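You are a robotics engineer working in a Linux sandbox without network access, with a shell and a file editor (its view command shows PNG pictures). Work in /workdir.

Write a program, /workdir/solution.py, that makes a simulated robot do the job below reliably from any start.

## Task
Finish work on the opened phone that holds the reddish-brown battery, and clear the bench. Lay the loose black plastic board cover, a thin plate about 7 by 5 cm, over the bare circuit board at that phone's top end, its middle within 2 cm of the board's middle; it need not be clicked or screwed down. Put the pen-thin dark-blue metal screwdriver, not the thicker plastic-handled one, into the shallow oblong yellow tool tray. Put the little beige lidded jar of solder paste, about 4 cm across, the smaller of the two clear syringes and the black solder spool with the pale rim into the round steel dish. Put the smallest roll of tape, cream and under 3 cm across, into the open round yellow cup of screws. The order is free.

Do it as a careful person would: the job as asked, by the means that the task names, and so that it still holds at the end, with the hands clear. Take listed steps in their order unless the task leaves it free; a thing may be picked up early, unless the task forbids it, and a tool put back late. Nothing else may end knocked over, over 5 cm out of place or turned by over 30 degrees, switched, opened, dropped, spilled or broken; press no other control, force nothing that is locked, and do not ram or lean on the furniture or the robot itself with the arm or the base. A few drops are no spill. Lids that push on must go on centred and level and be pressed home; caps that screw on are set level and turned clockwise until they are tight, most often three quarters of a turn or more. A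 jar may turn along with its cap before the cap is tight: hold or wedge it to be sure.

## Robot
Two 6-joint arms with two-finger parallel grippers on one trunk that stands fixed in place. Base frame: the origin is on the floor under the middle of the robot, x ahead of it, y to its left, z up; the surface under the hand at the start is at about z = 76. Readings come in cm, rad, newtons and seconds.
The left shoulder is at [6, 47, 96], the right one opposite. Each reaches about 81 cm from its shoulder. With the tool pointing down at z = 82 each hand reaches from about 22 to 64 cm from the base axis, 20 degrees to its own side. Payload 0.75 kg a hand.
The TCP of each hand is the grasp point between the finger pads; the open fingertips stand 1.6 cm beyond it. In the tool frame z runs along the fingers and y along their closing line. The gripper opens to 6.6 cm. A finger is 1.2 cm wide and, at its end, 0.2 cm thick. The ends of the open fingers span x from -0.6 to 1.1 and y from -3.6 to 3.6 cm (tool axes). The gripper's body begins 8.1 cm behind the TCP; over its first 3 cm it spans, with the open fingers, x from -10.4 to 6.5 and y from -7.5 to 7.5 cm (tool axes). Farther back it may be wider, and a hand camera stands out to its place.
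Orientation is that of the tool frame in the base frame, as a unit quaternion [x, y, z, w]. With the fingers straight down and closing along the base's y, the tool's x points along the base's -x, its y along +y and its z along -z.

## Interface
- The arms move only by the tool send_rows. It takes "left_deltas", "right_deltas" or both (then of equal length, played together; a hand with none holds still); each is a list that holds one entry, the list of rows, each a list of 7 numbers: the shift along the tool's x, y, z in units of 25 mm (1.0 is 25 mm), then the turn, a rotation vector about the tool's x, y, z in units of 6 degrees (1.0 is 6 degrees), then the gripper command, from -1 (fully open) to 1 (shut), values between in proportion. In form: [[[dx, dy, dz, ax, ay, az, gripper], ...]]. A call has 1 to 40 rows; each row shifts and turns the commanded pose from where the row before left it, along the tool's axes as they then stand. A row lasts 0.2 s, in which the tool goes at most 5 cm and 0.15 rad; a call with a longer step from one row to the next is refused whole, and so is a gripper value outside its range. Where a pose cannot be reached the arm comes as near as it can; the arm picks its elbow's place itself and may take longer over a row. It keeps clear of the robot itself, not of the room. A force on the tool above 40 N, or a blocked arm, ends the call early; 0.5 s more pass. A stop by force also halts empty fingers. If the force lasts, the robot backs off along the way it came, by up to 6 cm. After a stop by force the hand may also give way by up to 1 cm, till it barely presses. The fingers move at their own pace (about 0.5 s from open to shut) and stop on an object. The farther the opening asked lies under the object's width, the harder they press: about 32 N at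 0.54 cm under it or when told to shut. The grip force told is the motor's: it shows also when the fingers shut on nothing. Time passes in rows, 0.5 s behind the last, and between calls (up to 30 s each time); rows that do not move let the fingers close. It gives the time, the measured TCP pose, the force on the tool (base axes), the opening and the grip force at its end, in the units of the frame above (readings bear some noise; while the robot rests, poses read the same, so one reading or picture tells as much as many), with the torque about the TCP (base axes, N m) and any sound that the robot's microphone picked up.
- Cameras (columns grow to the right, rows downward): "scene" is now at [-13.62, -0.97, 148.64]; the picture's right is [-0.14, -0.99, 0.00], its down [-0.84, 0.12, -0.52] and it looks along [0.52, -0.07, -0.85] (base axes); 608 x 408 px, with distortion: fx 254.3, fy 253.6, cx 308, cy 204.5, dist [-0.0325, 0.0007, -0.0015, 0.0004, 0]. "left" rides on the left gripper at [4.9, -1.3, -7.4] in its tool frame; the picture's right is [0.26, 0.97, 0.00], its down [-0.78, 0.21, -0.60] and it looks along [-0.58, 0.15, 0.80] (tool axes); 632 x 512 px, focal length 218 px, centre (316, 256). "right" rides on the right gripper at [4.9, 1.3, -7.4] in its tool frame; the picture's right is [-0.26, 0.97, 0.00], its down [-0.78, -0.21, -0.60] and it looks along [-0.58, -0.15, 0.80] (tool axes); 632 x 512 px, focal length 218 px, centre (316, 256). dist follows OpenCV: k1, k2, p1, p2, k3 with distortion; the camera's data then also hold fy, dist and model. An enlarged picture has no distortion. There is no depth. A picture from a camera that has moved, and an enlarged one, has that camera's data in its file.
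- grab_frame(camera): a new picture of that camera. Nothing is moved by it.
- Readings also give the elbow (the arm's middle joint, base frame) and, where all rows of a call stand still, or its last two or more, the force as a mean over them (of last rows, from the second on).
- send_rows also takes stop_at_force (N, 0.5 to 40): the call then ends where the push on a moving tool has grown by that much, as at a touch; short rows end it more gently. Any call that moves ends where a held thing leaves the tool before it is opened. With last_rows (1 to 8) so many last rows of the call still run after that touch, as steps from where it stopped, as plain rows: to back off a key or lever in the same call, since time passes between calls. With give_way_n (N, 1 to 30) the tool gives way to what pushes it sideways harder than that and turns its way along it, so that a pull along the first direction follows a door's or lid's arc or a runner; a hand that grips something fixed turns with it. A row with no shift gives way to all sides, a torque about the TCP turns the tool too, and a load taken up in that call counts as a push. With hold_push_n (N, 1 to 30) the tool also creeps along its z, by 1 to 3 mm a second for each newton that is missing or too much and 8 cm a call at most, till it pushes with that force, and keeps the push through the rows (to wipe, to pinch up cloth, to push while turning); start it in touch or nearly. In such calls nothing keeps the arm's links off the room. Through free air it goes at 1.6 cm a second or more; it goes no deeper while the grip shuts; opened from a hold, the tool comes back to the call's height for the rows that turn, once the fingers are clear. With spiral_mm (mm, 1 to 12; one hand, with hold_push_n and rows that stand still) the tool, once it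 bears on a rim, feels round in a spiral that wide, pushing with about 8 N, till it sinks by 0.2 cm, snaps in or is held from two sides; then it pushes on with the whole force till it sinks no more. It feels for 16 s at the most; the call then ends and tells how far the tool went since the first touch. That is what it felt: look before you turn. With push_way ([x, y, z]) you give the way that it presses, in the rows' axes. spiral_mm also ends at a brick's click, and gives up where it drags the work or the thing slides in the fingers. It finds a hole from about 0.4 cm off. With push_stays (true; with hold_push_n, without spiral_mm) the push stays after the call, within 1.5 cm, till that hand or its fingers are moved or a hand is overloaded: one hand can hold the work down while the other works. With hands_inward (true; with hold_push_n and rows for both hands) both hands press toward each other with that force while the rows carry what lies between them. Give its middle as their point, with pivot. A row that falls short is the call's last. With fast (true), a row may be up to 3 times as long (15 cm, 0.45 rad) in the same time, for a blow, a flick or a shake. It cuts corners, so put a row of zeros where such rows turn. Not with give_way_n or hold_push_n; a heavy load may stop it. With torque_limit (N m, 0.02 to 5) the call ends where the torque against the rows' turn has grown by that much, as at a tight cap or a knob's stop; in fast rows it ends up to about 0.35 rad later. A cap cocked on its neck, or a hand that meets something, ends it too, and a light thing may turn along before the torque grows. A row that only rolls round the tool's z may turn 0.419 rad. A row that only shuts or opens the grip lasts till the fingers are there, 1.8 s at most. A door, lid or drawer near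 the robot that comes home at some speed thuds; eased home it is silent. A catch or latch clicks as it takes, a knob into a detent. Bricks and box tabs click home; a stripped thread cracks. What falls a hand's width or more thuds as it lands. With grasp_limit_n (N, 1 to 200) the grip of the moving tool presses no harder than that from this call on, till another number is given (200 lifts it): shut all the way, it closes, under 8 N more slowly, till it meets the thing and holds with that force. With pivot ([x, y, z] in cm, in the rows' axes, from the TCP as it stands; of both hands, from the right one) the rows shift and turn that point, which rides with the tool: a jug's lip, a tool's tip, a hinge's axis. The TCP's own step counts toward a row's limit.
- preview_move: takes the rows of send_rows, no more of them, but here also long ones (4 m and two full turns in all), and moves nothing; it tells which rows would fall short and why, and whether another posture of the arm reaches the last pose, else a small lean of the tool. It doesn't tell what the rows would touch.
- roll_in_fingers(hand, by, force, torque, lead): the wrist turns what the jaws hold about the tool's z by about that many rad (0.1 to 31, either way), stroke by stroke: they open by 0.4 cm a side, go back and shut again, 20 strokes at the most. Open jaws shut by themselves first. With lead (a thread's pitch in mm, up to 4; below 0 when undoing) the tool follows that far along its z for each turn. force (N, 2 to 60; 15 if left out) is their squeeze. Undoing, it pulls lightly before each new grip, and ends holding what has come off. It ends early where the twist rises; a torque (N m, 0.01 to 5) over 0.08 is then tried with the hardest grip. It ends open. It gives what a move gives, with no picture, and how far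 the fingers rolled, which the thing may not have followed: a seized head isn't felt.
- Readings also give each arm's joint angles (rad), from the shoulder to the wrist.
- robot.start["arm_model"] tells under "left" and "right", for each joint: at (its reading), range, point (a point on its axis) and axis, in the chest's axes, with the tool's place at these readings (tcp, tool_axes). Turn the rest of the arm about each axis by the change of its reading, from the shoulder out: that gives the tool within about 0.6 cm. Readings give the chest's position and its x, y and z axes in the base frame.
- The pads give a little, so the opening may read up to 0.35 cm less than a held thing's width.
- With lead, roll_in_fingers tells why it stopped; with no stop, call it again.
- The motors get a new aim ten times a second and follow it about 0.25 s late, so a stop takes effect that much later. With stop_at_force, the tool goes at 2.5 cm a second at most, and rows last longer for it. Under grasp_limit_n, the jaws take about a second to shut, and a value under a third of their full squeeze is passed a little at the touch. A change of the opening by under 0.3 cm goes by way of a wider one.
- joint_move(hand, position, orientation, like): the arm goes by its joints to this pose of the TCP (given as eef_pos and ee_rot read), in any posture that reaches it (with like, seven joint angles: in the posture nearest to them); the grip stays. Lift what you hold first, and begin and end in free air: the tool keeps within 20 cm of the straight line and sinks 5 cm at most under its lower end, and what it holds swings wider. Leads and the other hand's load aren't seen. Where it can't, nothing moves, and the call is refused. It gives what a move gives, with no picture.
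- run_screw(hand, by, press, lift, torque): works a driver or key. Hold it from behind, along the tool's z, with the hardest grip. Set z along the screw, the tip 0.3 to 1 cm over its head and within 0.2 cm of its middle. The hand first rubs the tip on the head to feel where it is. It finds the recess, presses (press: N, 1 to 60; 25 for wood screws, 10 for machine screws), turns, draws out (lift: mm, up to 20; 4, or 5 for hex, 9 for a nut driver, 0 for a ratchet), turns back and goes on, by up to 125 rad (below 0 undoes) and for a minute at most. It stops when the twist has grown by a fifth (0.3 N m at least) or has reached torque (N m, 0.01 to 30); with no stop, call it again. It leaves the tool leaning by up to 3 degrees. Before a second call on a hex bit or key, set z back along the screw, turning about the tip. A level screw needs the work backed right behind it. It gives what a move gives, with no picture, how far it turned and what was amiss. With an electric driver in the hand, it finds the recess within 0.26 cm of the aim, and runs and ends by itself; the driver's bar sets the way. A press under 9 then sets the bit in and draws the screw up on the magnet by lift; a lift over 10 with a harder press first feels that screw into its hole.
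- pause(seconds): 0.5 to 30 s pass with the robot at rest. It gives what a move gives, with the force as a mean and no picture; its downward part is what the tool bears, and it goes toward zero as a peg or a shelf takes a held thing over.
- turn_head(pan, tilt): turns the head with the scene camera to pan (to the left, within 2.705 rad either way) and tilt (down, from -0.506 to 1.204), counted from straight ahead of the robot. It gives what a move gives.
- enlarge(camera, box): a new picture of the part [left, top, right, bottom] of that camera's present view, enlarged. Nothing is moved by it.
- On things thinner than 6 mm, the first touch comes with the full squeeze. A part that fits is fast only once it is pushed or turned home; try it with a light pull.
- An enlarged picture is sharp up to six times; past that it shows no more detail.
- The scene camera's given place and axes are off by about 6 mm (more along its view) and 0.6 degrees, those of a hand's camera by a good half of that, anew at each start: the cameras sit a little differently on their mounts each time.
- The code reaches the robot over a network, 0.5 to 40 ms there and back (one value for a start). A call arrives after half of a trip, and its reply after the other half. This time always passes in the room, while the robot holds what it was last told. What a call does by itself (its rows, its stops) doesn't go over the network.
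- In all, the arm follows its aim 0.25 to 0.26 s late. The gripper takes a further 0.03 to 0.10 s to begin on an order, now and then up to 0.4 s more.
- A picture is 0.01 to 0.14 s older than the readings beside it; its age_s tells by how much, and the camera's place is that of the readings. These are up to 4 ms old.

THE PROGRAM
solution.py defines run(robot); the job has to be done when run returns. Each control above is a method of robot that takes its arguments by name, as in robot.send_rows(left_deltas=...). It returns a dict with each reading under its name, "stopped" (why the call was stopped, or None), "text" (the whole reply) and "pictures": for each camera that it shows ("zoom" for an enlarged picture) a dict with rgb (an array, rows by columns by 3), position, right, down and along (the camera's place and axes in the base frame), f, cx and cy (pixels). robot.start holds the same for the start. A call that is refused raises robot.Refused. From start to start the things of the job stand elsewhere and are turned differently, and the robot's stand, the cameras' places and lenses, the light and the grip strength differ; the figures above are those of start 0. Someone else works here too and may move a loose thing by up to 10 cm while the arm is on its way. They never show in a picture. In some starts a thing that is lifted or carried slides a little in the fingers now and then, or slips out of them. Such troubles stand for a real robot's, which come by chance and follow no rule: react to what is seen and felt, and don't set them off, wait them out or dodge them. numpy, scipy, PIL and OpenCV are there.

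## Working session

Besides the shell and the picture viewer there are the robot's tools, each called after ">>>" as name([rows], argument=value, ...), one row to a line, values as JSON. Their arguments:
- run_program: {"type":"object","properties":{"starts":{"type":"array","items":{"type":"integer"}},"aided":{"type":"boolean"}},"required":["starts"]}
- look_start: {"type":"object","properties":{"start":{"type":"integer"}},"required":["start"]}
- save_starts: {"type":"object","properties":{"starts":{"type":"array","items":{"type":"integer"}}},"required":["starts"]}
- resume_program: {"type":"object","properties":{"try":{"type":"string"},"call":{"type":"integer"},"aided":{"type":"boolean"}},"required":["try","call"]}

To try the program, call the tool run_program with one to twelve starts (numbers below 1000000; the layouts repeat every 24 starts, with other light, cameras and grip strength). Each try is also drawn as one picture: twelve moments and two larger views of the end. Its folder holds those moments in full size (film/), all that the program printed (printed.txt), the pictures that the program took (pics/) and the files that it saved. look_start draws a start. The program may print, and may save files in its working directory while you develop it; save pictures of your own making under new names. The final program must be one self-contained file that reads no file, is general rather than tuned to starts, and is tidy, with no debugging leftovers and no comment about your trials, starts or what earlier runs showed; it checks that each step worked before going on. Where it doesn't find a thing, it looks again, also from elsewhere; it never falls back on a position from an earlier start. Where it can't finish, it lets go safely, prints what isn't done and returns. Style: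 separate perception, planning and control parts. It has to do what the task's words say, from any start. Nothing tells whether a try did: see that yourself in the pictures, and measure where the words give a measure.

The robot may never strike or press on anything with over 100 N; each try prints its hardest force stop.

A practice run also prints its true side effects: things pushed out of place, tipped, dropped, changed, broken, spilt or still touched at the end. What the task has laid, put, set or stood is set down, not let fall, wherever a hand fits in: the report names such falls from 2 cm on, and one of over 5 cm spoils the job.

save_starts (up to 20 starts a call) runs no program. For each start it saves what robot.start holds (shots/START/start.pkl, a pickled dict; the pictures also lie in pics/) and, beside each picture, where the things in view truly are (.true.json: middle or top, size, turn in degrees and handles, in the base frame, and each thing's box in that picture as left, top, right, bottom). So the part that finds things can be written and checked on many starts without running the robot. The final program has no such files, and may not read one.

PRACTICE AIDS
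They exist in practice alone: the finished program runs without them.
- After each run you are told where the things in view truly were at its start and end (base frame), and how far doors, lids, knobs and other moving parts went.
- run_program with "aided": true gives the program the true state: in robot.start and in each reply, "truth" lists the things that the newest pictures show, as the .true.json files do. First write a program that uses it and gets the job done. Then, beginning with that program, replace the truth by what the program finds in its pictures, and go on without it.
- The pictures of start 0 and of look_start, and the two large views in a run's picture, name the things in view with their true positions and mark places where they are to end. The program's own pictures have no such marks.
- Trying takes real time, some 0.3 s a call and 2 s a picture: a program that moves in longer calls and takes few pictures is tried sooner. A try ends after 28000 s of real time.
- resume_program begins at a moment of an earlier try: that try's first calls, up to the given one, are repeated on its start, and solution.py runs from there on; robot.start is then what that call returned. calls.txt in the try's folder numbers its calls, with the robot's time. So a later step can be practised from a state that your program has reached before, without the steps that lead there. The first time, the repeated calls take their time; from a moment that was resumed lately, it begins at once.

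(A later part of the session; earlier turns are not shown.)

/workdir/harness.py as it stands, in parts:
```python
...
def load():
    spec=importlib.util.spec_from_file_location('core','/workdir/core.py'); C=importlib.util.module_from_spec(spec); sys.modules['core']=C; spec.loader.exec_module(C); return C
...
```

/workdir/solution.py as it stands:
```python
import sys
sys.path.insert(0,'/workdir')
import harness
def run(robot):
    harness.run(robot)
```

```bash
cd /workdir && cat src/i_control.py src/j_job.py
```

```text
# ======================================================================================
# Control: the arms and the cameras
# ======================================================================================

FREE_PACE, CARRY_PACE, SLOW_PACE = 3.0, 1.5, 0.6   # cm a row
GRIP_FORCE = 32
# About how far a command must lead each joint to make it turn against its friction.
FRICTION = np.array([2.5, 19.0, 6.0, 2.5, 3.5, 3.0]) / 1000
# Turns of the joints that are too small to be worth making.
NEGLIGIBLE = np.array([0.8, 0.8, 0.8, 1.6, 1.6, 3.2]) / 1000
# How much of what a joint lacks after a move is learnt; an elbow near straight scatters widely.
LEARNING = np.array([0.4, 0.4, 0.15, 0.4, 0.4, 0.4])


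def paced(way, pace):
    """Poses along a way, one for each row, at up to `pace` cm (or 0.04 rad for each) a row."""
    gaps = [pose_gap(here, there) for here, there in zip(way[:-1], way[1:])]
    marks = np.cumsum([0] + [max(distance, angle / 0.04, 1e-6) for distance, angle in gaps])
    poses, done = [], 0.0
    while done < marks[-1]:
        done += min(pace, 0.5 + done, 0.15 + 0.5 * (marks[-1] - done))
        index = min(np.searchsorted(marks, done), len(way) - 1)
        part = min((done - marks[index - 1]) / (marks[index] - marks[index - 1]), 1)
        poses.append(between(way[index - 1], way[index], part))
    return np.array(poses)


def call(robot, control, **arguments):
    """The reply of one of the robot's controls."""
    try:
        return getattr(robot, control)(**arguments)
    except robot.Refused as refusal:
        raise Trouble(f"{control} was refused: {refusal}") from refusal


class Arm:
    """Moves one arm to true poses, in spite of the give and the friction in its joints.

    `nominal` is the arm as its readings have it, `model` the arm as its camera has found it.
    `bias` and `friction` are learnt from where each move in free air leaves the joints.
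    """

    def __init__(self, robot, name):
        start = robot.start
        self.robot, self.name, self.reply = robot, name, start
        chest = pose_of(start["chest position"], np.transpose(start["chest axes"]))
        self.nominal = self.model = ArmModel(start["arm_model"][name], chest)
        self.bias, self.friction = np.zeros(6), FRICTION
        self.grip, self.force = -1.0, 200
        self.command = None

    def reading(self, name):
        return self.reply[f"{self.name}_{name}"]

    @property
    def read_pose(self):
        rotation = Rotation.from_quat(self.reading("ee_rot")).as_matrix()
        return pose_of(self.reading("eef_pos"), rotation)

    @property
    def joints(self):
        return self.nominal.inverse(self.read_pose)[0]

    @property
    def pose(self):
        return self.model.forward(self.joints)[0]

    @property
    def gap(self):
        return self.reading("finger_gap")

    def command_for(self, joints, ways=0):
        """The command that brings the joints to these angles when they come turning these ways."""
        reach = np.linalg.norm((self.nominal.forward(joints)[2] - self.nominal.shoulder)[:2])
        sag = self.bias + [0, -0.00054 * reach, -0.006, 0, 0, 0]
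        return self.nominal.forward(joints + sag + ways * self.friction)[0]

    def take_up_command(self):
        """Gives the arm a known command, which leaves it where it stands."""
        goal = self.command_for(self.joints)
        self.reply = call(self.robot, "joint_move", hand=self.name, position=goal[:3, 3].tolist(),
                          orientation=Rotation.from_matrix(goal[:3, :3]).as_quat().tolist(),
                          like=list(self.reading("joint angles")))
        self.command = goal

    def send(self, commands):
        """Runs a row for each commanded pose, and more rows where they lie far apart."""
        if self.command is None:
            self.take_up_command()
        poses = lines_through(self.command, *commands, stride=3.5)[1:]
        for part in np.array_split(poses, (len(poses) - 1) // 40 + 1):
            steps = np.linalg.inv([self.command, *part[:-1]]) @ part
            rows = np.column_stack([steps[:, :3, 3] / 2.5,
                                    np.degrees(turn_vector(steps[:, :3, :3])) / 6,
                                    np.full(len(steps), self.grip)])
            self.reply = call(self.robot, "send_rows", grasp_limit_n=self.force,
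                              **{f"{self.name}_deltas": [rows.tolist()]})
            self.command = None if self.reply["stopped"] else part[-1]
            if self.reply["stopped"]:
                raise Trouble(f"the {self.name} arm stopped: {self.reply['stopped']}")

    def follow(self, way, pace, touching=False):
        """Goes through true poses at up to `pace` cm a row, starting and ending softly."""
        aims, spare = self.model.inverse(paced(way, pace))
        if spare.min() < 0.05 or self.model.play(aims).min() < 0:
            raise Trouble(f"the {self.name} hand's way is out of reach")
        held, ways, commands = self.joints, np.zeros(6), []
        for aim in aims:
            turning = np.abs(aim - held) > NEGLIGIBLE
            ways = np.where(turning, np.sign(aim - held), ways)
            if not commands:   # the friction is taken up before the hand sets off
                commands.append(self.command_for(held, ways))
            held = np.where(turning, aim, held)
            commands.append(self.command_for(held, ways))
        self.send(commands)
        if not touching:
            lack = LEARNING * np.abs(ways) * np.clip(held - self.joints, -0.01, 0.01)
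            self.bias = self.bias + lack
            self.friction = np.clip(self.friction + ways * lack, 0.3 * FRICTION, 3 * FRICTION)

    def move(self, *goals, pace=1.0, touching=False):
        self.follow(lines_through(self.pose, *goals, stride=0.5), pace, touching)

    def is_at(self, goal, within):
        distance, angle = pose_gap(self.pose, goal)
        return distance < within and angle < 0.1 * within

    def line_up(self, goal):
        """Brings the hand straight over the goal, at the height that it has."""
        over = shifted(goal, (self.pose[2, 3] - goal[2, 3]) * UP)
        for _ in range(2):
            if not self.is_at(over, 0.25):
                self.move(over)
        if not self.is_at(over, 0.8):
            raise Trouble(f"the {self.name} hand does not get to its goal")

    def lower(self, goal):
        """Goes down to the goal or till it touches; gives how far over the goal it has stayed.

        The last bit is felt out in steps, by which the friction is neither eased nor reversed.
        """
        def height():
            return self.pose[2, 3] - goal[2, 3]

        self.line_up(goal)
        learnt = self.bias, self.friction
        self.move(shifted(goal, 0.8 * UP), pace=SLOW_PACE)
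        if height() > 1.6:
            self.bias, self.friction = learnt
        for _ in range(4):
            before, step = height(), min(height(), 0.45)
            if step > 0.08:
                self.send([shifted(self.command, -part * step * UP) for part in (0.6, 1)])
            if before - height() < step / 3:
                break
        return height()

    def ease(self):
        """Takes the strain off the joints, so that the hand stays put when its load changes."""
        self.send([self.command_for(self.joints)])

    def set_gap(self, gap, force=200):
        if self.command is None:
            self.take_up_command()
        self.grip, self.force = float(np.clip(1 - 2 * gap / WIDEST_GAP, -1, 1)), force
        self.send([self.command] * 2)


class HandCamera:
    """Looks through a hand's camera, and so learns where the arm truly is."""

    def __init__(self, robot, arm):
        self.robot, self.arm = robot, arm
        given = View.of(robot.start["pictures"][arm.name]).pose
        self.mount = self.given_mount = inverse(arm.read_pose) @ given
        self.fixes = []   # joint readings, each with the tool's true pose

    def take(self):
        name = self.arm.name
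        return View.of(call(self.robot, "grab_frame", camera=name)["pictures"][name])

    def calibrate(self):
        views, gaps = [], []
        for gap in (WIDEST_GAP, 4.6, 2.2):
            self.arm.set_gap(gap)
            views.append(self.take().at(self.given_mount))
            gaps.append(self.arm.gap)
        self.mount = calibrate_hand_camera(views, gaps)

    def look(self, survey, load=None):
        """A glance at the bench; `load` is the skin of a held thing, in the tool frame."""
        arm, view = self.arm, self.take()
        joints = arm.nominal.inverse(view.pose @ inverse(self.given_mount))[0]
        masked = without_fingers(view.at(self.mount), arm.gap)
        if load is not None:
            masked = masked.without(load)
        expected = masked.at(arm.model.forward(joints)[0] @ self.mount)
        known = len(self.fixes) >= 2
        view = register(expected, survey, True) if known else None
        view = view or register(expected, survey, False)
        if view is not None and (not known or pose_gap(view.pose, expected.pose)[0] < 2.0):
            self.fixes = self.fixes[-11:] + [(joints, view.pose @ inverse(self.mount))]
            arm.model = arm.nominal.fitted(*map(np.array, zip(*self.fixes)))
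        elif not known:
            raise Trouble(f"the {arm.name} hand's view does not match the bench")
        return Glance(masked.at(arm.model.forward(joints)[0] @ self.mount))


class Head:
    """Takes enlarged pictures from several pans, whose parallax gives depth."""

    def __init__(self, robot):
        self.robot, self.error = robot, None

    def view(self, pan, tilt, area=None):
        """A sharp view of the points of an area, or of all that the camera shows."""
        call(self.robot, "turn_head", pan=pan, tilt=tilt)
        whole = View.of(call(self.robot, "grab_frame", camera="scene")["pictures"]["scene"])
        low, high = bounds = np.array([(0, 0), whole.free.shape[::-1]])
        if area is not None:
            pixels = np.clip(whole.project(area), *bounds)
            low, high = pixels.min(0), pixels.max(0)
        size, tiles = (high - low) / 2, []
        for cell in np.ndindex(2, 2):
            box = np.clip([low + size * cell - 3, low + size * cell + size + 3], *bounds)
            box = np.rint(box).astype(int).ravel().tolist()
            tiles.append(call(self.robot, "enlarge", camera="scene", box=box)["pictures"]["zoom"])
        return View.mosaic([View.of(tile) for tile in tiles])

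    def bench_pair(self, pans=(0.55, -0.55), tilt=0.93):
        area = [[x, y, BENCH_Z] for x in (22, 65) for y in (-30, 30)]
        return [self.view(pan, tilt, area) for pan in pans]

    def room_pairs(self, pan=0.0):
        views = [self.view(pan + aside, 0.62) for aside in (0.75, 0.0, -0.75)]
        return [views[:2], views[1:]]

    def calibrated(self, pair):
        return [view.nudged(self.error) for view in pair]

    def room(self, pairs):
        """The points of the room."""
        points = np.concatenate([room_points(*self.calibrated(pair)) for pair in pairs])
        return without_strays(points, 1.0, 40)

    def first_look(self):
        """The room and a survey of the bench; the camera is calibrated by the views of both."""
        room, bench = self.room_pairs(), self.bench_pair()
        self.error = calibrate_head([bench, *room])
        return self.room(room), Survey(*self.calibrated(bench))

    def survey(self, first, *aim):
        """A later survey than the first one."""
        return Survey(*self.calibrated(self.bench_pair(*aim)), first)


# ======================================================================================
# Control: bringing one thing to its place
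# ======================================================================================

class Transfer:
    """One try at carrying out a plan.

    `missed` lists the sightings by the head that a hand's camera has failed to confirm.
    """

    def __init__(self, plan, planner, camera, missed):
        self.plan, self.planner, self.camera, self.missed = plan, planner, camera, missed
        self.arm, self.kind = plan.arm, plan.thing.kind
        self.grip = GRIPS[self.kind]
        self.hold = None      # the thing's pose in the tool frame, once it is held
        self.laid = None      # the thing where it was set down
        self.aim = plan.pick.tool   # the planned pose that the hand is making for

    def run(self):
        self.approach()
        try:
            way = self.pick_up()
            try:
                self.bring_over(way)
                self.set_down()
            except Trouble:
                self.put_back(way)
                raise
        finally:
            self.withdraw()

    def look(self):
        load = None if self.hold is None else carry(self.hold, skin(self.kind))
        return self.camera.look(self.planner.survey, load)

    def checked(self, glance, thing):
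        """The thing as the glance shows it; the head's word counts if it has said so twice."""
        seen = glance.confirm(thing)
        if seen is None and not any(thing.is_near(other, 0.5) for other in self.missed):
            self.missed.append(thing)
            raise Trouble(f"the {thing.kind.name} is no longer where it was")
        return seen or thing

    def holds(self):
        return self.grip.fits(self.arm.gap)

    def approach(self):
        hover = shifted(self.plan.pick.tool, HOVER * UP)
        way, clear = self.planner.free_way(self.arm.model, self.arm.pose, hover)
        if not clear:
            raise Blocked(f"the {self.arm.name} hand has no clear way to the {self.kind.name}")
        self.arm.set_gap(self.grip.opening)
        self.arm.follow(way, FREE_PACE)

    def pick_up(self):
        """Grips the thing; gives the way along which to carry it."""
        arm, thing = self.arm, self.plan.thing
        seen = self.checked(self.look(), thing)
        correction = seen.pose @ inverse(thing.pose)
        goal = correction @ self.plan.pick.tool
        arm.move(shifted(goal, 3.5 * UP), shifted(goal, 1.8 * UP))
        self.checked(self.look(), seen)
        if self.kind is COVER:   # so thin that the tips must press on what it lies on
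            goal = shifted(goal, -(0.15 if thing.position[2] < BENCH_Z + 0.1 else 0.3) * UP)
        if arm.lower(goal) > 0.8:
            raise Trouble(f"the fingers can't get down beside the {self.kind.name}")
        arm.set_gap(0, GRIP_FORCE)
        if not self.holds():
            arm.set_gap(self.grip.opening)
            raise Trouble(f"the fingers got no good hold of the {self.kind.name}")
        self.hold = inverse(arm.pose) @ correction @ self.plan.pick.thing
        self.hold[1, 3] = 0
        return self.planner.carry_way(self.plan, arm.pose, self.hold)[0]

    def bring_over(self, way):
        """Lifts the thing and carries it over its place, checking the hold after either."""
        for leg, touching in ((way[:3], True), (way[2:], False)):
            self.arm.follow(leg, CARRY_PACE, touching)
            if not self.holds():
                raise Trouble(f"the {self.kind.name} slipped out of the fingers")
            self.aim = self.plan.put.tool

    def set_down(self):
        self.checked(self.look(), self.plan.target)
        if self.arm.lower(shifted(self.plan.put.thing @ inverse(self.hold), 0.1 * UP)) > 1.3:
            raise Trouble(f"the {self.kind.name} can't be lowered to its place")
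        self.laid = Thing.at(self.kind, self.arm.pose @ self.hold)
        self.let_go()

    def let_go(self):
        self.arm.ease()
        self.hold = None
        self.arm.set_gap(self.grip.release)
        # Fingers that have opened against a vessel's wall would take it along.
        if self.plan.target.kind is CUP or self.arm.gap < self.grip.release - 0.12:
            self.arm.set_gap(max(self.arm.gap - 0.35, self.grip.width + 0.1))

    def put_back(self, way):
        """Brings a thing that is still held back to where it lay, and lets go."""
        for _ in range(2):
            with suppress(Trouble):
                if self.hold is not None:
                    self.arm.set_gap(0, GRIP_FORCE)
                if self.hold is not None and self.holds():
                    back = way[nearest_of(way, self.arm.pose)::-1]
                    self.arm.follow([self.arm.pose, *back], SLOW_PACE, touching=True)
                break
        if self.hold is not None:
            self.let_go()

    def withdraw(self):
        with suppress(Trouble):
            self.arm.move(shifted(self.arm.pose, HOVER * UP))
            self.look()


# ======================================================================================
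# The job
# ======================================================================================

# The syringe may lean on the spool, and the screwdriver may lie against the tape.
TARGETS = {SCREWDRIVER: TRAY, TAPE: CUP, COVER: PHONE, SYRINGE: DISH, JAR: DISH, SPOOL: DISH}
# How high over its target's underside the middle of a thing may end.
HIGHEST = {PHONE: 2.3, TRAY: 2.7, DISH: 3.0, CUP: 3.5}
MOST_TRIES = 8
# From where the head and the hands look for a thing that the usual survey doesn't show.
OTHER_AIMS = (((0.0, -0.85), 0.85), ((0.85, 0.0), 1.0))
LOOKOUTS = ((31, 9), (42, 9))


def is_placed(thing, target):
    if (thing.position + thing.middle)[2] / 2 > target.level + HIGHEST[target.kind]:
        return False
    if target.kind is PHONE:
        return np.linalg.norm((thing.position - carry(target.pose, BOARD_MIDDLE))[:2]) < 1.25
    beyond_rim = target.outside(carry(thing.pose, skin(thing.kind))).max()
    return beyond_rim < (0.2 if target.kind is TRAY else 0.6)


class Job:
    """Works through the things, and judges by a new survey after each try what is left to do."""

    def __init__(self, robot):
        self.head = Head(robot)
        self.arms = [Arm(robot, name) for name in HANDS]
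        self.cameras = {arm: HandCamera(robot, arm) for arm in self.arms}
        self.room = self.survey = self.planner = None
        self.tries = dict.fromkeys(TARGETS, 0)
        self.troubles = {}
        self.shunned = {kind: [] for kind in TARGETS}   # tool poses at which a try has failed
        self.missed = []
        self.laid = {}   # things that were set down in their targets, each with its target then

    def begin(self):
        for arm in self.arms:
            self.cameras[arm].calibrate()
            joints = joint_way(arm.model, [arm.pose, park_pose(arm)])
            arm.follow(arm.model.forward(joints)[0], FREE_PACE)
        self.room, self.survey = self.head.first_look()

    def park(self):
        for arm in self.arms * 3:
            if not arm.is_at(park_pose(arm), 5.0):
                with suppress(Trouble):
                    way, _ = self.planner.free_way(arm.model, arm.pose, park_pose(arm))
                    arm.follow(way, FREE_PACE)

    def whereabouts(self, kind):
        """The thing as the survey shows it, or else where it went out of sight in its target."""
        seen, target = self.survey.find(kind), self.survey.find(TARGETS[kind])
        if seen is not None or kind not in self.laid:
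            return seen
        thing, target_then = self.laid[kind]
        shift = (target or target_then).position - target_then.position
        return replace(thing, position=thing.position + shift)

    def is_done(self, kind):
        thing, target = self.whereabouts(kind), self.survey.find(TARGETS[kind])
        if target is None and kind in self.laid:
            target = self.laid[kind][1]
        return thing is not None and target is not None and is_placed(thing, target)

    def sightings(self, kind):
        """What the survey, other views of the head and the hands' cameras show of a thing."""
        yield from self.survey.sightings(kind)
        for aim in OTHER_AIMS:
            yield from self.head.survey(self.survey.first, *aim).sightings(kind)
        for arm, (x, y) in product(self.arms, LOOKOUTS):
            lookout = pose_of((x, y * np.sign(arm.model.shoulder[1]), BENCH_Z + 16), DOWN)
            way, clear = self.planner.free_way(arm.model, arm.pose, lookout)
            if clear:
                arm.follow(way, FREE_PACE)
                glance = self.cameras[arm].look(self.survey)
                self.park()
                yield from glance.sightings(kind, self.survey)

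    def is_credible(self, thing):
        """A sighting that isn't quite sure counts till a close look has failed to confirm it."""
        missed = any(thing.is_near(other, 1.0) for other in self.missed)
        return thing.score >= thing.kind.least * (1 if missed else 0.8)

    def search(self, kind):
        seen = self.survey.find(kind) or next(filter(self.is_credible, self.sightings(kind)), None)
        if seen is None:
            raise Lost(f"the {kind.name} is nowhere to be seen")
        self.survey.things[kind] = seen
        return seen

    def attempt(self, kind):
        self.planner = Planner(self.survey, self.room)
        thing, target = self.search(kind), self.search(TARGETS[kind])
        if is_placed(thing, target):
            self.laid[kind] = thing, target
            return
        self.laid.pop(kind, None)
        self.planner = Planner(self.survey, self.room)
        others = [self.whereabouts(other) for other in TARGETS if other is not kind]
        contents = [other for other in others if other and target.outside(other.position) < 0]
        plan = self.planner.plan(self.arms, thing, target, contents, self.shunned[kind])
        transfer = Transfer(plan, self.planner, self.cameras[plan.arm], self.missed)
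        try:
            transfer.run()
        except Trouble:
            self.shunned[kind].append(transfer.aim)
            raise
        finally:
            if transfer.laid is not None and is_placed(transfer.laid, target):
                self.laid[kind] = transfer.laid, target

    def next_kind(self):
        """The next thing to bring; one that has failed twice waits for the others."""
        due = [kind for kind in TARGETS if self.tries[kind] < MOST_TRIES and not self.is_done(kind)]
        return min(due, key=lambda kind: self.tries[kind] // 2, default=None)

    def work(self):
        self.begin()
        while kind := self.next_kind():
            self.tries[kind] += 1
            try:
                self.attempt(kind)
            except Trouble as trouble:
                self.troubles[kind] = str(trouble)
                if isinstance(trouble, Lost):
                    self.tries[kind] += 1
                if isinstance(trouble, Blocked):   # perhaps by a stray of the stereo matching
                    self.room = self.head.room(self.head.room_pairs(0.03 * self.tries[kind]))
            self.park()
            self.survey = self.head.survey(self.survey.first)

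    def report(self):
        undone = [kind for kind in TARGETS if self.survey is None or not self.is_done(kind)]
        for kind in undone:
            why = self.troubles.get(kind, "it was not seen in its place")
            print(f"Not done: the {kind.name} to the {TARGETS[kind].name} ({why}).")
        if not undone:
            print("All six things are in their places.")


def run(robot):
    job = Job(robot)
    try:
        job.work()
    except Trouble as trouble:
        print(f"The work had to end: {trouble}.")
    job.report()
```

```bash
cd /workdir && python3 - <<'E'
import ast,re
src=open('core.py').read()
tree=ast.parse(src)
names=set()
for n in ast.walk(tree):
    if isinstance(n,(ast.FunctionDef,ast.ClassDef)): names.add(n.name)
for n in tree.body:
    if isinstance(n,ast.Assign):
        for t in n.targets:
            for m in ast.walk(t):
                if isinstance(m,ast.Name): names.add(m.id)
    if isinstance(n,(ast.Import,ast.ImportFrom)):
        for a in n.names: names.add(a.asname or a.name)
print([n for n in sorted(names) if len(re.findall(r'\b'+n+r'\b',src))<2])
E
grep -n "open(\|pickle\|truth\|print(" core.py; cp core.py solution.py; mkdir -p src_old6 && cp src/*.py src_old6/
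```

```text
[]
2051:            print(f"Not done: the {kind.name} to the {TARGETS[kind].name} ({why}).")
2053:            print("All six things are in their places.")
2061:        print(f"The work had to end: {trouble}.")
```

>>> run_program(starts=[120,123,127,130,133,143])

```text
start 120: the program ran to its end; ended at 448 s after 249 calls; force stops 0; side effects: none; picture: runs/030_start120/film.png
truly, at the start (base frame, cm): board cover middle [30.0, 4.0, 76.1], turned -90.0 degrees; opened phone middle [38.8, 10.8, 76.4], turned -125.0 degrees; solder paste jar middle [26.5, 12.0, 77.4], turned -90.0 degrees; steel dish middle [27.8, -6.1, 77.8], turned -167.0 degrees; precision screwdriver middle [40.2, 0.4, 76.5], turned 68.0 degrees; tool tray middle [41.8, -8.6, 76.7], turned -90.0 degrees; solder spool middle [54.6, 0.9, 77.5], turned -90.0 degrees; small tape roll middle [36.4, 0.3, 76.5], turned -89.0 degrees; screw cup middle [41.2, 23.7, 77.7], turned -90.0 degrees; neckband pod middle [33.1, 31.0, 102.9], turned 138.0 degrees; neckband pod middle [36.8, 30.0, 117.2], turned -180.0 degrees; neckband earphones middle [34.2, 30.7, 118.6]; charging cable middle [40.8, 34.0, 104.4]; charging cable middle [47.0, 31.3, 109.8]; charging cable middle [47.1, 32.2, 107.0]; lid middle [39.2, -15.7, 80.5], turned 75.0 degrees
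truly, at the end (base frame, cm): board cover middle [42.6, 7.4, 76.8], turned -125.0 degrees; opened phone middle [38.8, 10.8, 76.4], turned -125.0 degrees; solder paste jar middle [27.5, -7.9, 77.8], turned -90.0 degrees; steel dish middle [27.9, -5.4, 77.8], turned -167.0 degrees; precision screwdriver middle [41.6, -8.7, 77.2], turned 127.0 degrees; tool tray middle [41.8, -8.6, 76.7], turned -90.0 degrees; small syringe middle [25.9, -3.9, 76.8], turned -22.0 degrees; solder spool middle [29.3, -3.8, 77.9], turned -102.0 degrees; small tape roll middle [41.5, 24.0, 77.1], turned -10.0 degrees; screw cup middle [41.1, 23.7, 77.7], turned -90.0 degrees; neckband pod middle [33.1, 31.0, 102.9], turned 138.0 degrees; earbud middle [37.0, 29.8, 104.9], turned -92.0 degrees; earbud wire middle [36.9, 30.0, 110.2]; neckband earphones middle [34.2, 30.7, 118.6]; iron cord middle [26.2, -21.4, 75.6]; charging cable middle [40.8, 34.0, 104.4]
truly, parts that move: heat dial turns from -110 (shut) to 110 (open) degrees: -110 at the start, -110 to -110 on the way, -110 at the end; syringe plunger slides from 0 (shut) to 25 (open) mm: -0 at the start, -0 to -0 on the way, 0 at the end; right bench drawer slides from 0 (shut) to 277 (open) mm: 0 at the start, 0 to 0 on the way, 0 at the end; phone power key slides from 0 (shut) to 1 (open) mm: -0 at the start, -0 to -0 on the way, -0 at the end
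All six things are in their places.

start 123: the program ran to its end; ended at 433 s after 238 calls; force stops 0; side effects: none; picture: runs/030_start123/film.png
truly, at the start (base frame, cm): board cover middle [30.0, -6.0, 76.1], turned -90.0 degrees; opened phone middle [38.8, 0.8, 76.4], turned -125.0 degrees; solder paste jar middle [26.5, 2.0, 77.4], turned -90.0 degrees; steel dish middle [27.2, -15.4, 77.8], turned 0.0 degrees; precision screwdriver middle [40.2, -9.6, 76.5], turned 68.0 degrees; tool tray middle [41.8, -18.6, 76.7], turned -90.0 degrees; small syringe middle [50.8, -9.7, 77.5], turned -88.0 degrees; solder spool middle [54.6, -9.1, 77.5], turned -90.0 degrees; small tape roll middle [36.4, -9.6, 76.5], turned -89.0 degrees; screw cup middle [41.2, 13.7, 77.7], turned -90.0 degrees; earbud middle [37.0, 19.8, 104.9], turned -92.0 degrees; neckband pod middle [33.1, 21.1, 102.9], turned 138.0 degrees; charging cable middle [40.8, 24.0, 104.4]; phone plug middle [45.5, 21.3, 91.8], turned 116.0 degrees; charging cable middle [47.1, 22.2, 107.0]; charging cable middle [47.9, 23.1, 104.8]
truly, at the end (base frame, cm): board cover middle [42.7, -2.8, 76.8], turned -125.0 degrees; opened phone middle [38.8, 0.8, 76.4], turned -125.0 degrees; solder paste jar middle [27.3, -17.0, 77.8], turned -94.0 degrees; steel dish middle [27.7, -14.5, 77.8], turned -1.0 degrees; precision screwdriver middle [41.7, -18.6, 77.1], turned 55.0 degrees; tool tray middle [41.8, -18.6, 76.7], turned -90.0 degrees; small syringe middle [25.8, -13.2, 76.8], turned -20.0 degrees; solder spool middle [27.8, -13.1, 77.9], turned -58.0 degrees; small tape roll middle [41.5, 13.7, 76.9], turned -147.0 degrees; screw cup middle [41.2, 13.7, 77.7], turned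 -90.0 degrees; neckband pod middle [33.1, 21.1, 102.9], turned 138.0 degrees; earbud middle [37.0, 19.8, 104.9], turned -92.0 degrees; neckband earphones middle [34.2, 20.7, 118.6]; earbud wire middle [36.9, 20.0, 110.2]; lid middle [27.3, -17.0, 78.9], turned -94.0 degrees; neckband pod middle [36.8, 20.0, 117.2], turned -180.0 degrees
truly, parts that move: station power switch turns from 12 (shut) to -12 (open) degrees: 12 at the start, 12 to 12 on the way, 12 at the end; heat dial turns from -110 (shut) to 110 (open) degrees: -110 at the start, -110 to -110 on the way, -110 at the end; tweezer leg turns from 0 (shut) to 2 (open) degrees: -0 at the start, -0 to -0 on the way, -0 at the end; syringe plunger slides from 0 (shut) to 25 (open) mm: -0 at the start, -0 to -0 on the way, 0 at the end; right bench drawer slides from 0 (shut) to 277 (open) mm: 0 at the start, 0 to 0 on the way, 0 at the end
All six things are in their places.

start 127: the program ran to its end; ended at 445 s after 237 calls; force stops 0; side effects: solder spool was let fall 2 cm into its place; picture: runs/030_start127/film.png
truly, at the start (base frame, cm): board cover middle [30.0, -1.0, 76.1], turned -90.0 degrees; opened phone middle [38.8, 5.8, 76.4], turned -125.0 degrees; solder paste jar middle [26.5, 7.0, 77.4], turned -90.0 degrees; steel dish middle [27.2, -12.6, 77.8], turned -90.0 degrees; precision screwdriver middle [40.2, -4.6, 76.5], turned 68.0 degrees; tool tray middle [41.8, -13.6, 76.7], turned -90.0 degrees; solder spool middle [54.6, -4.1, 77.5], turned -90.0 degrees; small tape roll middle [36.4, -4.7, 76.5], turned -89.0 degrees; screw cup middle [41.2, 18.7, 77.7], turned -90.0 degrees; earbud middle [37.0, 24.8, 104.9], turned -92.0 degrees; neckband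 pod middle [33.1, 26.0, 102.9], turned 138.0 degrees; earbud wire middle [36.9, 25.0, 110.2]; neckband pod middle [36.8, 25.0, 117.2], turned -180.0 degrees; charging cable middle [40.8, 29.0, 104.4]; neckband earphones middle [34.2, 25.7, 118.6]; charging cable middle [47.0, 26.3, 109.8]
truly, at the end (base frame, cm): board cover middle [42.7, 2.3, 76.8], turned -125.0 degrees; opened phone middle [38.8, 5.8, 76.4], turned -125.0 degrees; solder paste jar middle [29.8, -12.3, 77.8], turned -150.0 degrees; steel dish middle [27.2, -12.6, 77.8], turned -90.0 degrees; precision screwdriver middle [41.5, -13.8, 77.2], turned 127.0 degrees; tool tray middle [41.8, -13.6, 76.7], turned -90.0 degrees; small syringe middle [27.6, -15.0, 76.9], turned -93.0 degrees; solder spool middle [26.4, -10.6, 78.4], turned -45.0 degrees; small tape roll middle [41.4, 19.7, 76.9], turned -27.0 degrees; screw cup middle [41.1, 18.7, 77.7], turned -90.0 degrees; neckband pod middle [33.1, 26.0, 102.9], turned 138.0 degrees; earbud middle [37.0, 24.8, 104.9], turned -92.0 degrees; neckband earphones middle [34.2, 25.7, 118.6]; earbud wire middle [36.9, 25.0, 110.2]; neckband pod middle [36.8, 25.0, 117.2], turned -180.0 degrees; iron cord middle [26.2, -26.4, 75.6]
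truly, parts that move: heat dial turns from -110 (shut) to 110 (open) degrees: -110 at the start, -110 to -110 on the way, -110 at the end; syringe plunger slides from 0 (shut) to 25 (open) mm: -0 at the start, -0 to -0 on the way, 0 at the end; right bench drawer slides from 0 (shut) to 277 (open) mm: 0 at the start, 0 to 0 on the way, 0 at the end
All six things are in their places.

start 130: the program ran to its end; ended at 439 s after 242 calls; force stops 0; side effects: none; picture: runs/030_start130/film.png
truly, at the start (base frame, cm): board cover middle [30.0, 4.0, 76.1], turned -90.0 degrees; opened phone middle [38.8, 10.8, 76.4], turned -125.0 degrees; solder paste jar middle [26.5, 12.0, 77.4], turned -90.0 degrees; steel dish middle [27.9, -8.0, 77.8], turned 83.0 degrees; precision screwdriver middle [40.2, 0.4, 76.5], turned 68.0 degrees; tool tray middle [41.8, -8.6, 76.7], turned -90.0 degrees; small syringe middle [50.8, 0.3, 77.5], turned -88.0 degrees; solder spool middle [54.6, 0.9, 77.5], turned -90.0 degrees; small tape roll middle [36.4, 0.3, 76.5], turned -89.0 degrees; screw cup middle [41.2, 23.7, 77.7], turned -90.0 degrees; earbud middle [37.0, 29.8, 104.9], turned -92.0 degrees; neckband pod middle [33.1, 31.0, 102.9], turned 138.0 degrees; earbud wire middle [36.9, 30.0, 110.2]; charging cable middle [40.8, 34.0, 104.4]; phone plug middle [45.5, 31.3, 91.8], turned 116.0 degrees; lid middle [39.2, -15.7, 80.5], turned 75.0 degrees
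truly, at the end (base frame, cm): board cover middle [42.7, 7.2, 76.8], turned -125.0 degrees; opened phone middle [38.8, 10.8, 76.4], turned -125.0 degrees; solder paste jar middle [30.5, -7.2, 77.8], turned -151.0 degrees; steel dish middle [28.0, -7.8, 77.8], turned 81.0 degrees; precision screwdriver middle [41.7, -8.9, 77.1], turned 127.0 degrees; tool tray middle [41.8, -8.6, 76.7], turned -90.0 degrees; small syringe middle [28.4, -10.1, 76.9], turned -94.0 degrees; solder spool middle [26.4, -7.0, 77.9], turned 31.0 degrees; small tape roll middle [41.8, 23.7, 76.9], turned -17.0 degrees; screw cup middle [41.2, 23.7, 77.7], turned -90.0 degrees; iron cord middle [26.2, -21.4, 75.6]; soldering iron middle [31.2, -38.4, 78.6], turned -110.0 degrees; charging cable middle [40.8, 34.0, 104.4]; syringe plunger middle [27.0, -10.0, 77.0], slid to 0.0 (shut 0.0, open 2.5); phone plug middle [31.2, 29.6, 76.3], turned 2.0 degrees; display glass middle [32.7, -21.9, 76.1], turned -80.0 degrees
truly, parts that move: station power switch turns from 12 (shut) to -12 (open) degrees: 12 at the start, 12 to 12 on the way, 12 at the end; heat dial turns from -110 (shut) to 110 (open) degrees: -110 at the start, -110 to -110 on the way, -110 at the end; syringe plunger slides from 0 (shut) to 25 (open) mm: -0 at the start, -0 to -0 on the way, 0 at the end; right bench drawer slides from 0 (shut) to 277 (open) mm: 0 at the start, 0 to 0 on the way, 0 at the end; phone power key slides from 0 (shut) to 1 (open) mm: -0 at the start, -0 to -0 on the way, -0 at the end
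All six things are in their places.

start 133: the program ran to its end; ended at 444 s after 247 calls; force stops 0; side effects: none; picture: runs/030_start133/film.png
truly, at the start (base frame, cm): board cover middle [30.0, 4.0, 76.1], turned -90.0 degrees; opened phone middle [38.8, 10.8, 76.4], turned -125.0 degrees; solder paste jar middle [26.5, 12.0, 77.4], turned -90.0 degrees; steel dish middle [27.3, -8.4, 77.8], turned 173.0 degrees; precision screwdriver middle [40.2, 0.4, 76.5], turned 68.0 degrees; tool tray middle [41.8, -8.6, 76.7], turned -90.0 degrees; solder spool middle [54.6, 0.9, 77.5], turned -90.0 degrees; small tape roll middle [36.4, 0.3, 76.5], turned -89.0 degrees; screw cup middle [41.2, 23.7, 77.7], turned -90.0 degrees; neckband pod middle [33.1, 31.0, 102.9], turned 138.0 degrees; earbud middle [37.0, 29.8, 104.9], turned -92.0 degrees; earbud wire middle [36.9, 30.0, 110.2]; neckband pod middle [36.8, 30.0, 117.2], turned -180.0 degrees; neckband earphones middle [34.2, 30.7, 118.6]; lid middle [39.2, -15.7, 80.5], turned 75.0 degrees; flux tub middle [39.2, -15.7, 79.4], turned 75.0 degrees
truly, at the end (base frame, cm): board cover middle [42.8, 7.1, 76.8], turned -125.0 degrees; opened phone middle [38.8, 10.8, 76.4], turned -125.0 degrees; solder paste jar middle [28.5, -6.5, 77.8], turned -61.0 degrees; steel dish middle [27.9, -8.4, 77.8], turned 179.0 degrees; precision screwdriver middle [41.5, -8.7, 77.2], turned 126.0 degrees; tool tray middle [41.8, -8.6, 76.7], turned -90.0 degrees; small syringe middle [26.0, -7.2, 76.8], turned -19.0 degrees; solder spool middle [28.7, -10.3, 77.9], turned 137.0 degrees; small tape roll middle [41.1, 23.7, 76.9], turned -45.0 degrees; screw cup middle [41.2, 23.7, 77.7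], turned -90.0 degrees; neckband pod middle [33.1, 31.0, 102.9], turned 138.0 degrees; earbud middle [37.0, 29.8, 104.9], turned -92.0 degrees; neckband earphones middle [34.2, 30.7, 118.6]; iron cord middle [26.2, -21.4, 75.6]; charging cable middle [40.8, 34.0, 104.4]; soldering iron middle [31.2, -38.4, 78.6], turned -110.0 degrees
truly, parts that move: right bench drawer slides from 0 (shut) to 277 (open) mm: 0 at the start, 0 to 0 on the way, 0 at the end; phone power key slides from 0 (shut) to 1 (open) mm: -0 at the start, -0 to -0 on the way, -0 at the end; syringe plunger slides from 0 (shut) to 25 (open) mm: -0 at the start, -0 to -0 on the way, 0 at the end
All six things are in their places.

start 143: the program ran to its end; ended at 432 s after 242 calls; force stops 0; side effects: none; picture: runs/030_start143/film.png
truly, at the start (base frame, cm): board cover middle [30.0, -1.0, 76.1], turned -90.0 degrees; opened phone middle [38.8, 5.8, 76.4], turned -125.0 degrees; solder paste jar middle [26.5, 7.0, 77.4], turned -90.0 degrees; steel dish middle [27.8, -13.5, 77.8], turned 8.0 degrees; precision screwdriver middle [40.2, -4.6, 76.5], turned 68.0 degrees; tool tray middle [41.8, -13.6, 76.7], turned -90.0 degrees; small syringe middle [50.8, -4.7, 77.5], turned -88.0 degrees; solder spool middle [54.6, -4.1, 77.5], turned -90.0 degrees; small tape roll middle [36.4, -4.7, 76.5], turned -89.0 degrees; screw cup middle [41.2, 18.7, 77.7], turned -90.0 degrees; earbud middle [37.0, 24.8, 104.9], turned -92.0 degrees; neckband pod middle [33.1, 26.0, 102.9], turned 138.0 degrees; lid middle [26.5, 7.0, 78.5], turned -90.0 degrees; phone plug middle [45.5, 26.3, 91.8], turned 116.0 degrees; charging cable middle [40.8, 29.0, 104.4]; 5000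 mAh phone battery middle [37.5, 6.7, 76.7], turned -125.0 degrees
truly, at the end (base frame, cm): board cover middle [42.6, 2.2, 76.8], turned -125.0 degrees; opened phone middle [38.8, 5.8, 76.4], turned -125.0 degrees; solder paste jar middle [30.4, -13.6, 77.8], turned -140.0 degrees; steel dish middle [28.1, -13.5, 77.8], turned 4.0 degrees; precision screwdriver middle [41.4, -14.0, 77.1], turned 127.0 degrees; tool tray middle [41.8, -13.6, 76.7], turned -90.0 degrees; small syringe middle [28.2, -15.9, 76.8], turned -100.0 degrees; solder spool middle [26.4, -12.2, 77.9], turned -8.0 degrees; small tape roll middle [41.3, 19.0, 77.1], turned -31.0 degrees; screw cup middle [41.2, 18.7, 77.7], turned -90.0 degrees; neckband pod middle [33.1, 26.0, 102.9], turned 138.0 degrees; earbud middle [37.0, 24.8, 104.9], turned -92.0 degrees; neckband earphones middle [34.2, 25.7, 118.6]; earbud wire middle [36.9, 25.0, 110.2]; iron cord middle [26.2, -26.4, 75.6]; syringe plunger middle [26.8, -15.6, 76.9], slid to 0.0 (shut 0.0, open 2.5)
truly, parts that move: heat dial turns from -110 (shut) to 110 (open) degrees: -110 at the start, -110 to -110 on the way, -110 at the end; tweezer leg turns from 0 (shut) to 2 (open) degrees: -0 at the start, -0 to -0 on the way, -0 at the end; syringe plunger slides from 0 (shut) to 25 (open) mm: -0 at the start, -0 to -0 on the way, 0 at the end; right bench drawer slides from 0 (shut) to 277 (open) mm: 0 at the start, 0 to 0 on the way, 0 at the end
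All six things are in their places.
```

View /workdir/runs/030_start127/film.png

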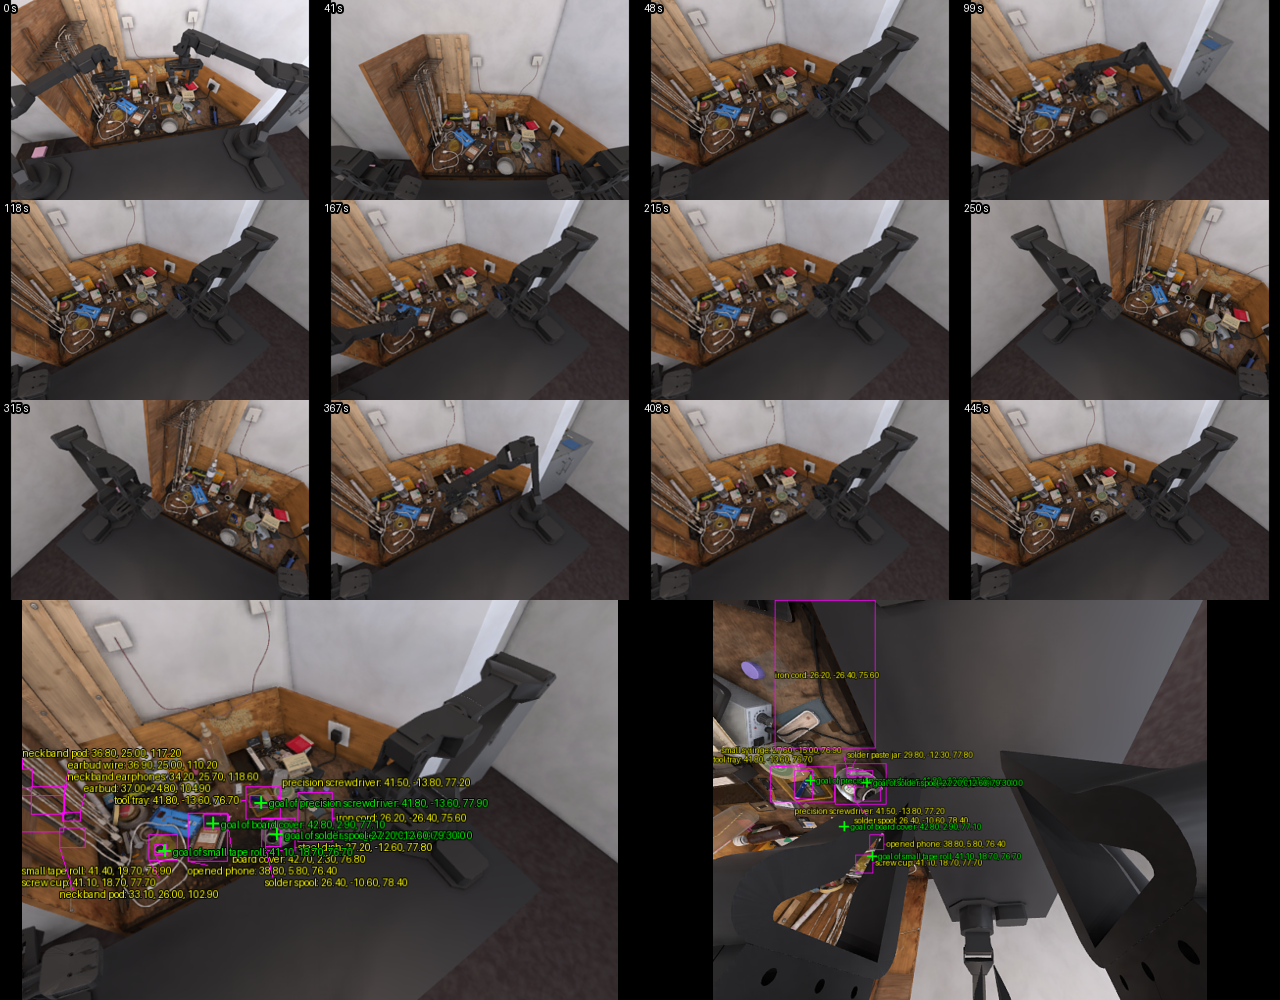

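```bash
cd /workdir && ls runs/030_start127 runs/030_start127/film && ls runs/030_start127/pics | tail -30 && tail -45 runs/030_start127/calls.txt | cut -c1-220
```

```text
runs/030_start127:
calls.txt
film
film.png
pics
printed.txt
solution.py

runs/030_start127/film:
00_0s.png
01_41s.png
02_48s.png
03_99s.png
04_118s.png
05_167s.png
06_215s.png
07_250s.png
08_315s.png
09_367s.png
10_408s.png
11_445s.png
226_zoom.json
226_zoom.png
227_zoom.json
227_zoom.png
231_right.json
231_right.png
233_right.json
233_right.png
246_right.json
246_right.png
249_scene.json
249_scene.png
250_zoom.json
250_zoom.png
251_zoom.json
251_zoom.png
252_zoom.json
252_zoom.png
253_zoom.json
253_zoom.png
255_scene.json
255_scene.png
256_zoom.json
256_zoom.png
257_zoom.json
257_zoom.png
258_zoom.json
258_zoom.png
259_zoom.json
259_zoom.png
193 375.4 s send_rows
194 375.5 s grab_frame
195 380.5 s send_rows
196 382.2 s turn_head
197 382.3 s grab_frame
198 382.3 s enlarge
199 382.4 s enlarge
200 382.4 s enlarge
201 382.5 s enlarge
202 384.5 s turn_head
203 384.5 s grab_frame
204 384.6 s enlarge
205 384.6 s enlarge
206 384.7 s enlarge
207 384.7 s enlarge
208 408.0 s send_rows
209 414.4 s send_rows
210 414.5 s grab_frame
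211 416.6 s send_rows
212 416.7 s grab_frame
213 418.5 s send_rows
214 419.5 s send_rows
215 420.5 s send_rows
216 421.6 s send_rows
217 423.4 s send_rows
218 429.9 s send_rows
219 430.6 s joint_move
220 431.6 s send_rows
221 432.3 s send_rows
222 433.7 s send_rows
223 435.9 s send_rows
224 435.9 s grab_frame
225 440.7 s send_rows
226 442.5 s turn_head
227 442.5 s grab_frame
228 442.6 s enlarge
229 442.6 s enlarge
230 442.7 s enlarge
231 442.7 s enlarge
232 444.8 s turn_head
233 444.8 s grab_frame
234 444.9 s enlarge
235 444.9 s enlarge
236 445.0 s enlarge
237 445.1 s enlarge
```

```bash
cd /workdir && python3 - <<'E'
import cv2,numpy as np
d='runs/030_start127/pics/'
a=[cv2.imread(d+n) for n in ('233_right.png','246_right.png')]
import json
for n in ('233_right','246_right'):
    j=json.load(open(d+n+'.json')); print({k:j[k] for k in ('position','along') if k in j} or list(j))
z=[cv2.imread(d+f'{n}_zoom.png') for n in (250,251,252,253)]
print([x.shape for x in z])
top=np.hstack(a)
bot=np.hstack([cv2.resize(x,(632,512)) for x in (z[1],z[3])])
cv2.imwrite('v/a.png',np.vstack([top,bot]))
E
```

```text
{'position': [49.82, -10.59, 85.22], 'along': [0.5585, 0.687, -0.4649]}
{'position': [32.91, -16.59, 93.92], 'along': [-0.5873, 0.6435, -0.4908]}
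[(410, 608, 3), (410, 608, 3), (410, 608, 3), (410, 608, 3)]
```

View /workdir/v/a.png

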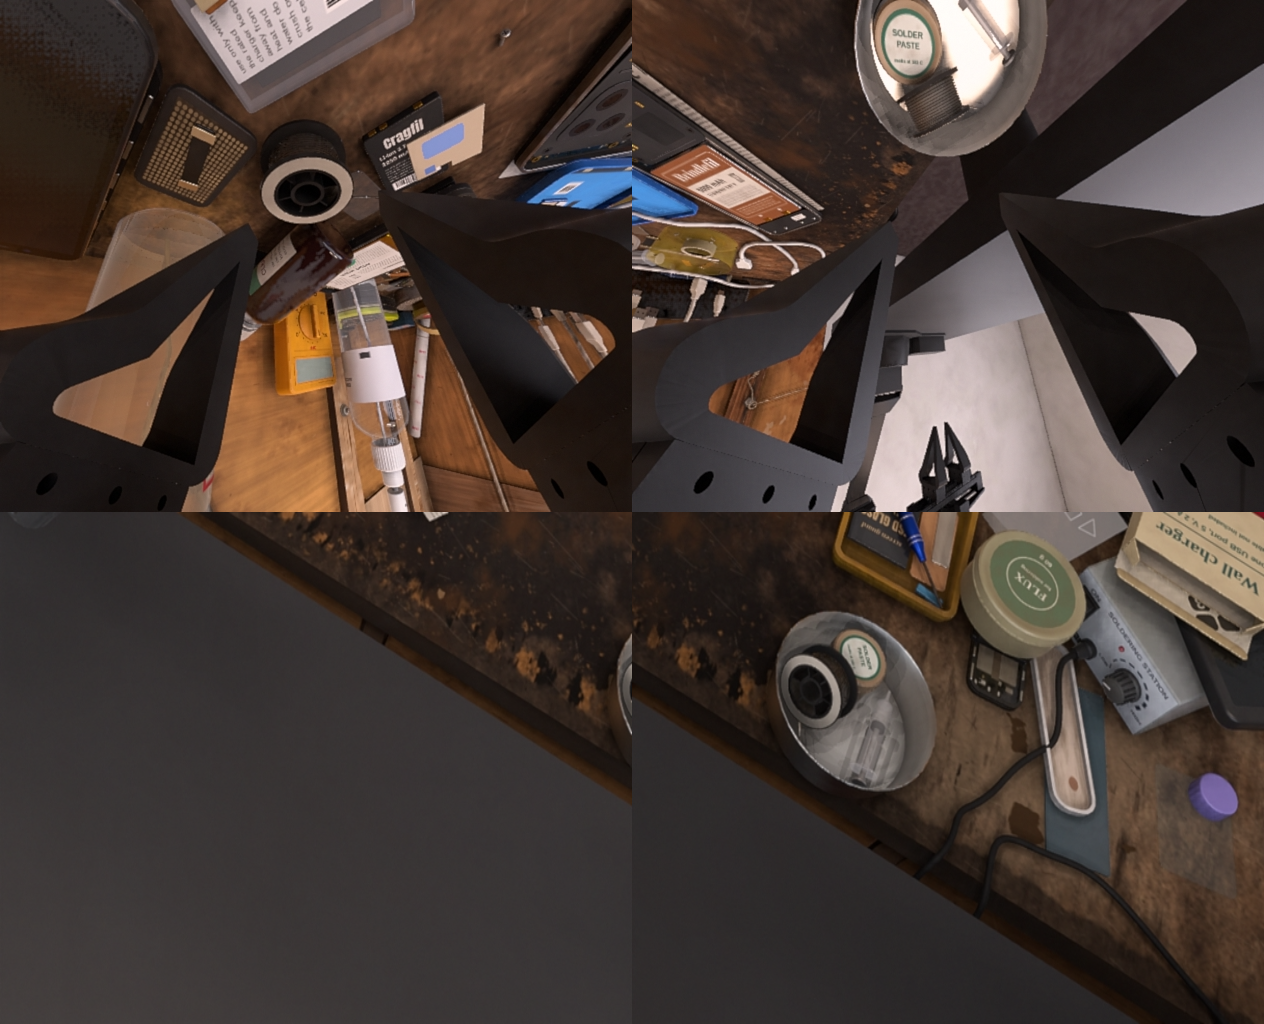

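```bash
cd /workdir && cat > solution.py <<'E'
def run(robot):
    s = robot.start
    print(s["text"][:1500])
    print(s["stopped"])
E
```

```text
(no output)
```

>>> resume_program(try="030_start127", call=218)

```text
start 127: the program ran to its end; ended at 429 s after 0 calls; force stops 0; side effects: solder spool is still touched; picture: runs/031_start127/film.png
truly, at the start (base frame, cm): board cover middle [30.0, -1.0, 76.1], turned -90.0 degrees; opened phone middle [38.8, 5.8, 76.4], turned -125.0 degrees; solder paste jar middle [26.5, 7.0, 77.4], turned -90.0 degrees; steel dish middle [27.2, -12.6, 77.8], turned -90.0 degrees; precision screwdriver middle [40.2, -4.6, 76.5], turned 68.0 degrees; tool tray middle [41.8, -13.6, 76.7], turned -90.0 degrees; solder spool middle [54.6, -4.1, 77.5], turned -90.0 degrees; small tape roll middle [36.4, -4.7, 76.5], turned -89.0 degrees; screw cup middle [41.2, 18.7, 77.7], turned -90.0 degrees; earbud middle [37.0, 24.8, 104.9], turned -92.0 degrees; neckband pod middle [33.1, 26.0, 102.9], turned 138.0 degrees; earbud wire middle [36.9, 25.0, 110.2]; neckband pod middle [36.8, 25.0, 117.2], turned -180.0 degrees; charging cable middle [40.8, 29.0, 104.4]; neckband earphones middle [34.2, 25.7, 118.6]; charging cable middle [47.0, 26.3, 109.8]
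truly, at the end (base frame, cm): board cover middle [42.7, 2.3, 76.8], turned -125.0 degrees; opened phone middle [38.8, 5.8, 76.4], turned -125.0 degrees; solder paste jar middle [29.7, -12.3, 77.8], turned -150.0 degrees; steel dish middle [27.2, -12.6, 77.8], turned -90.0 degrees; precision screwdriver middle [41.5, -13.8, 77.2], turned 127.0 degrees; tool tray middle [41.8, -13.6, 76.7], turned -90.0 degrees; small syringe middle [27.7, -14.8, 76.9], turned -92.0 degrees; solder spool middle [25.4, -11.5, 82.1], turned -9.0 degrees; small tape roll middle [41.5, 19.8, 76.9], turned -22.0 degrees; screw cup middle [41.1, 18.7, 77.7], turned -90.0 degrees; lid middle [29.7, -12.3, 78.9], turned -150.0 degrees; syringe plunger middle [26.3, -14.7, 77.0], slid to 0.0 (shut 0.0, open 2.5); plastic clip middle [38.0, -16.2, 76.5], turned -10.0 degrees; lid middle [39.2, -20.7, 80.5], turned 75.0 degrees; flux tub middle [39.2, -20.7, 79.4], turned 75.0 degrees; iron cord middle [26.2, -26.4, 75.6]
truly, parts that move: heat dial turns from -110 (shut) to 110 (open) degrees: -110 at the start, -110 to -110 on the way, -110 at the end; right bench drawer slides from 0 (shut) to 277 (open) mm: 0 at the start, 0 to 0 on the way, 0 at the end; syringe plunger slides from 0 (shut) to 25 (open) mm: 0 at the start, 0 to 0 on the way, 0 at the end
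t: 429.2
left_eef_pos: [3.72, 26.13, 104.44]
left_ee_rot: [0.751, 0.659, 0.016, 0.024]
left_ft_force: [-0.7, -0.7, -0.7]
left_wrist_torque: [-0.02, 0.0, 0.03]
left_finger_gap: 2.76
left_gripper_force: 0.0
left_joint angles: [1.735, -0.499, 0.0, 2.098, -0.059, 1.539, 0.035]
left_elbow: [7.65, 55.8, 125.27]
right_eef_pos: [25.91, -11.29, 84.32]
right_ee_rot: [0.932, -0.287, -0.214, -0.063]
right_ft_force: [11.9, 12.4, -6.5]
right_wrist_torque: [0.13, -0.13, -0.14]
right_finger_gap: 3.97
right_gripper_force: 22.7
right_joint angles: [0.85, 0.419, 0.0, 1.824, 0.525, 1.028, -2.0]
right_elbow: [17.25, -33.82, 120.86]
right joints allow a turn about the tool's z of: [5.061, -1.047]
chest position: [0.0, -0.01, 96.01]
chest axes: [[1.0, 0.0, 0.0], [0.0, 1.0, 0.0], [0.0, 0.0, 1.0]]
head pan, tilt: [-0.552, 0.93]
None
```

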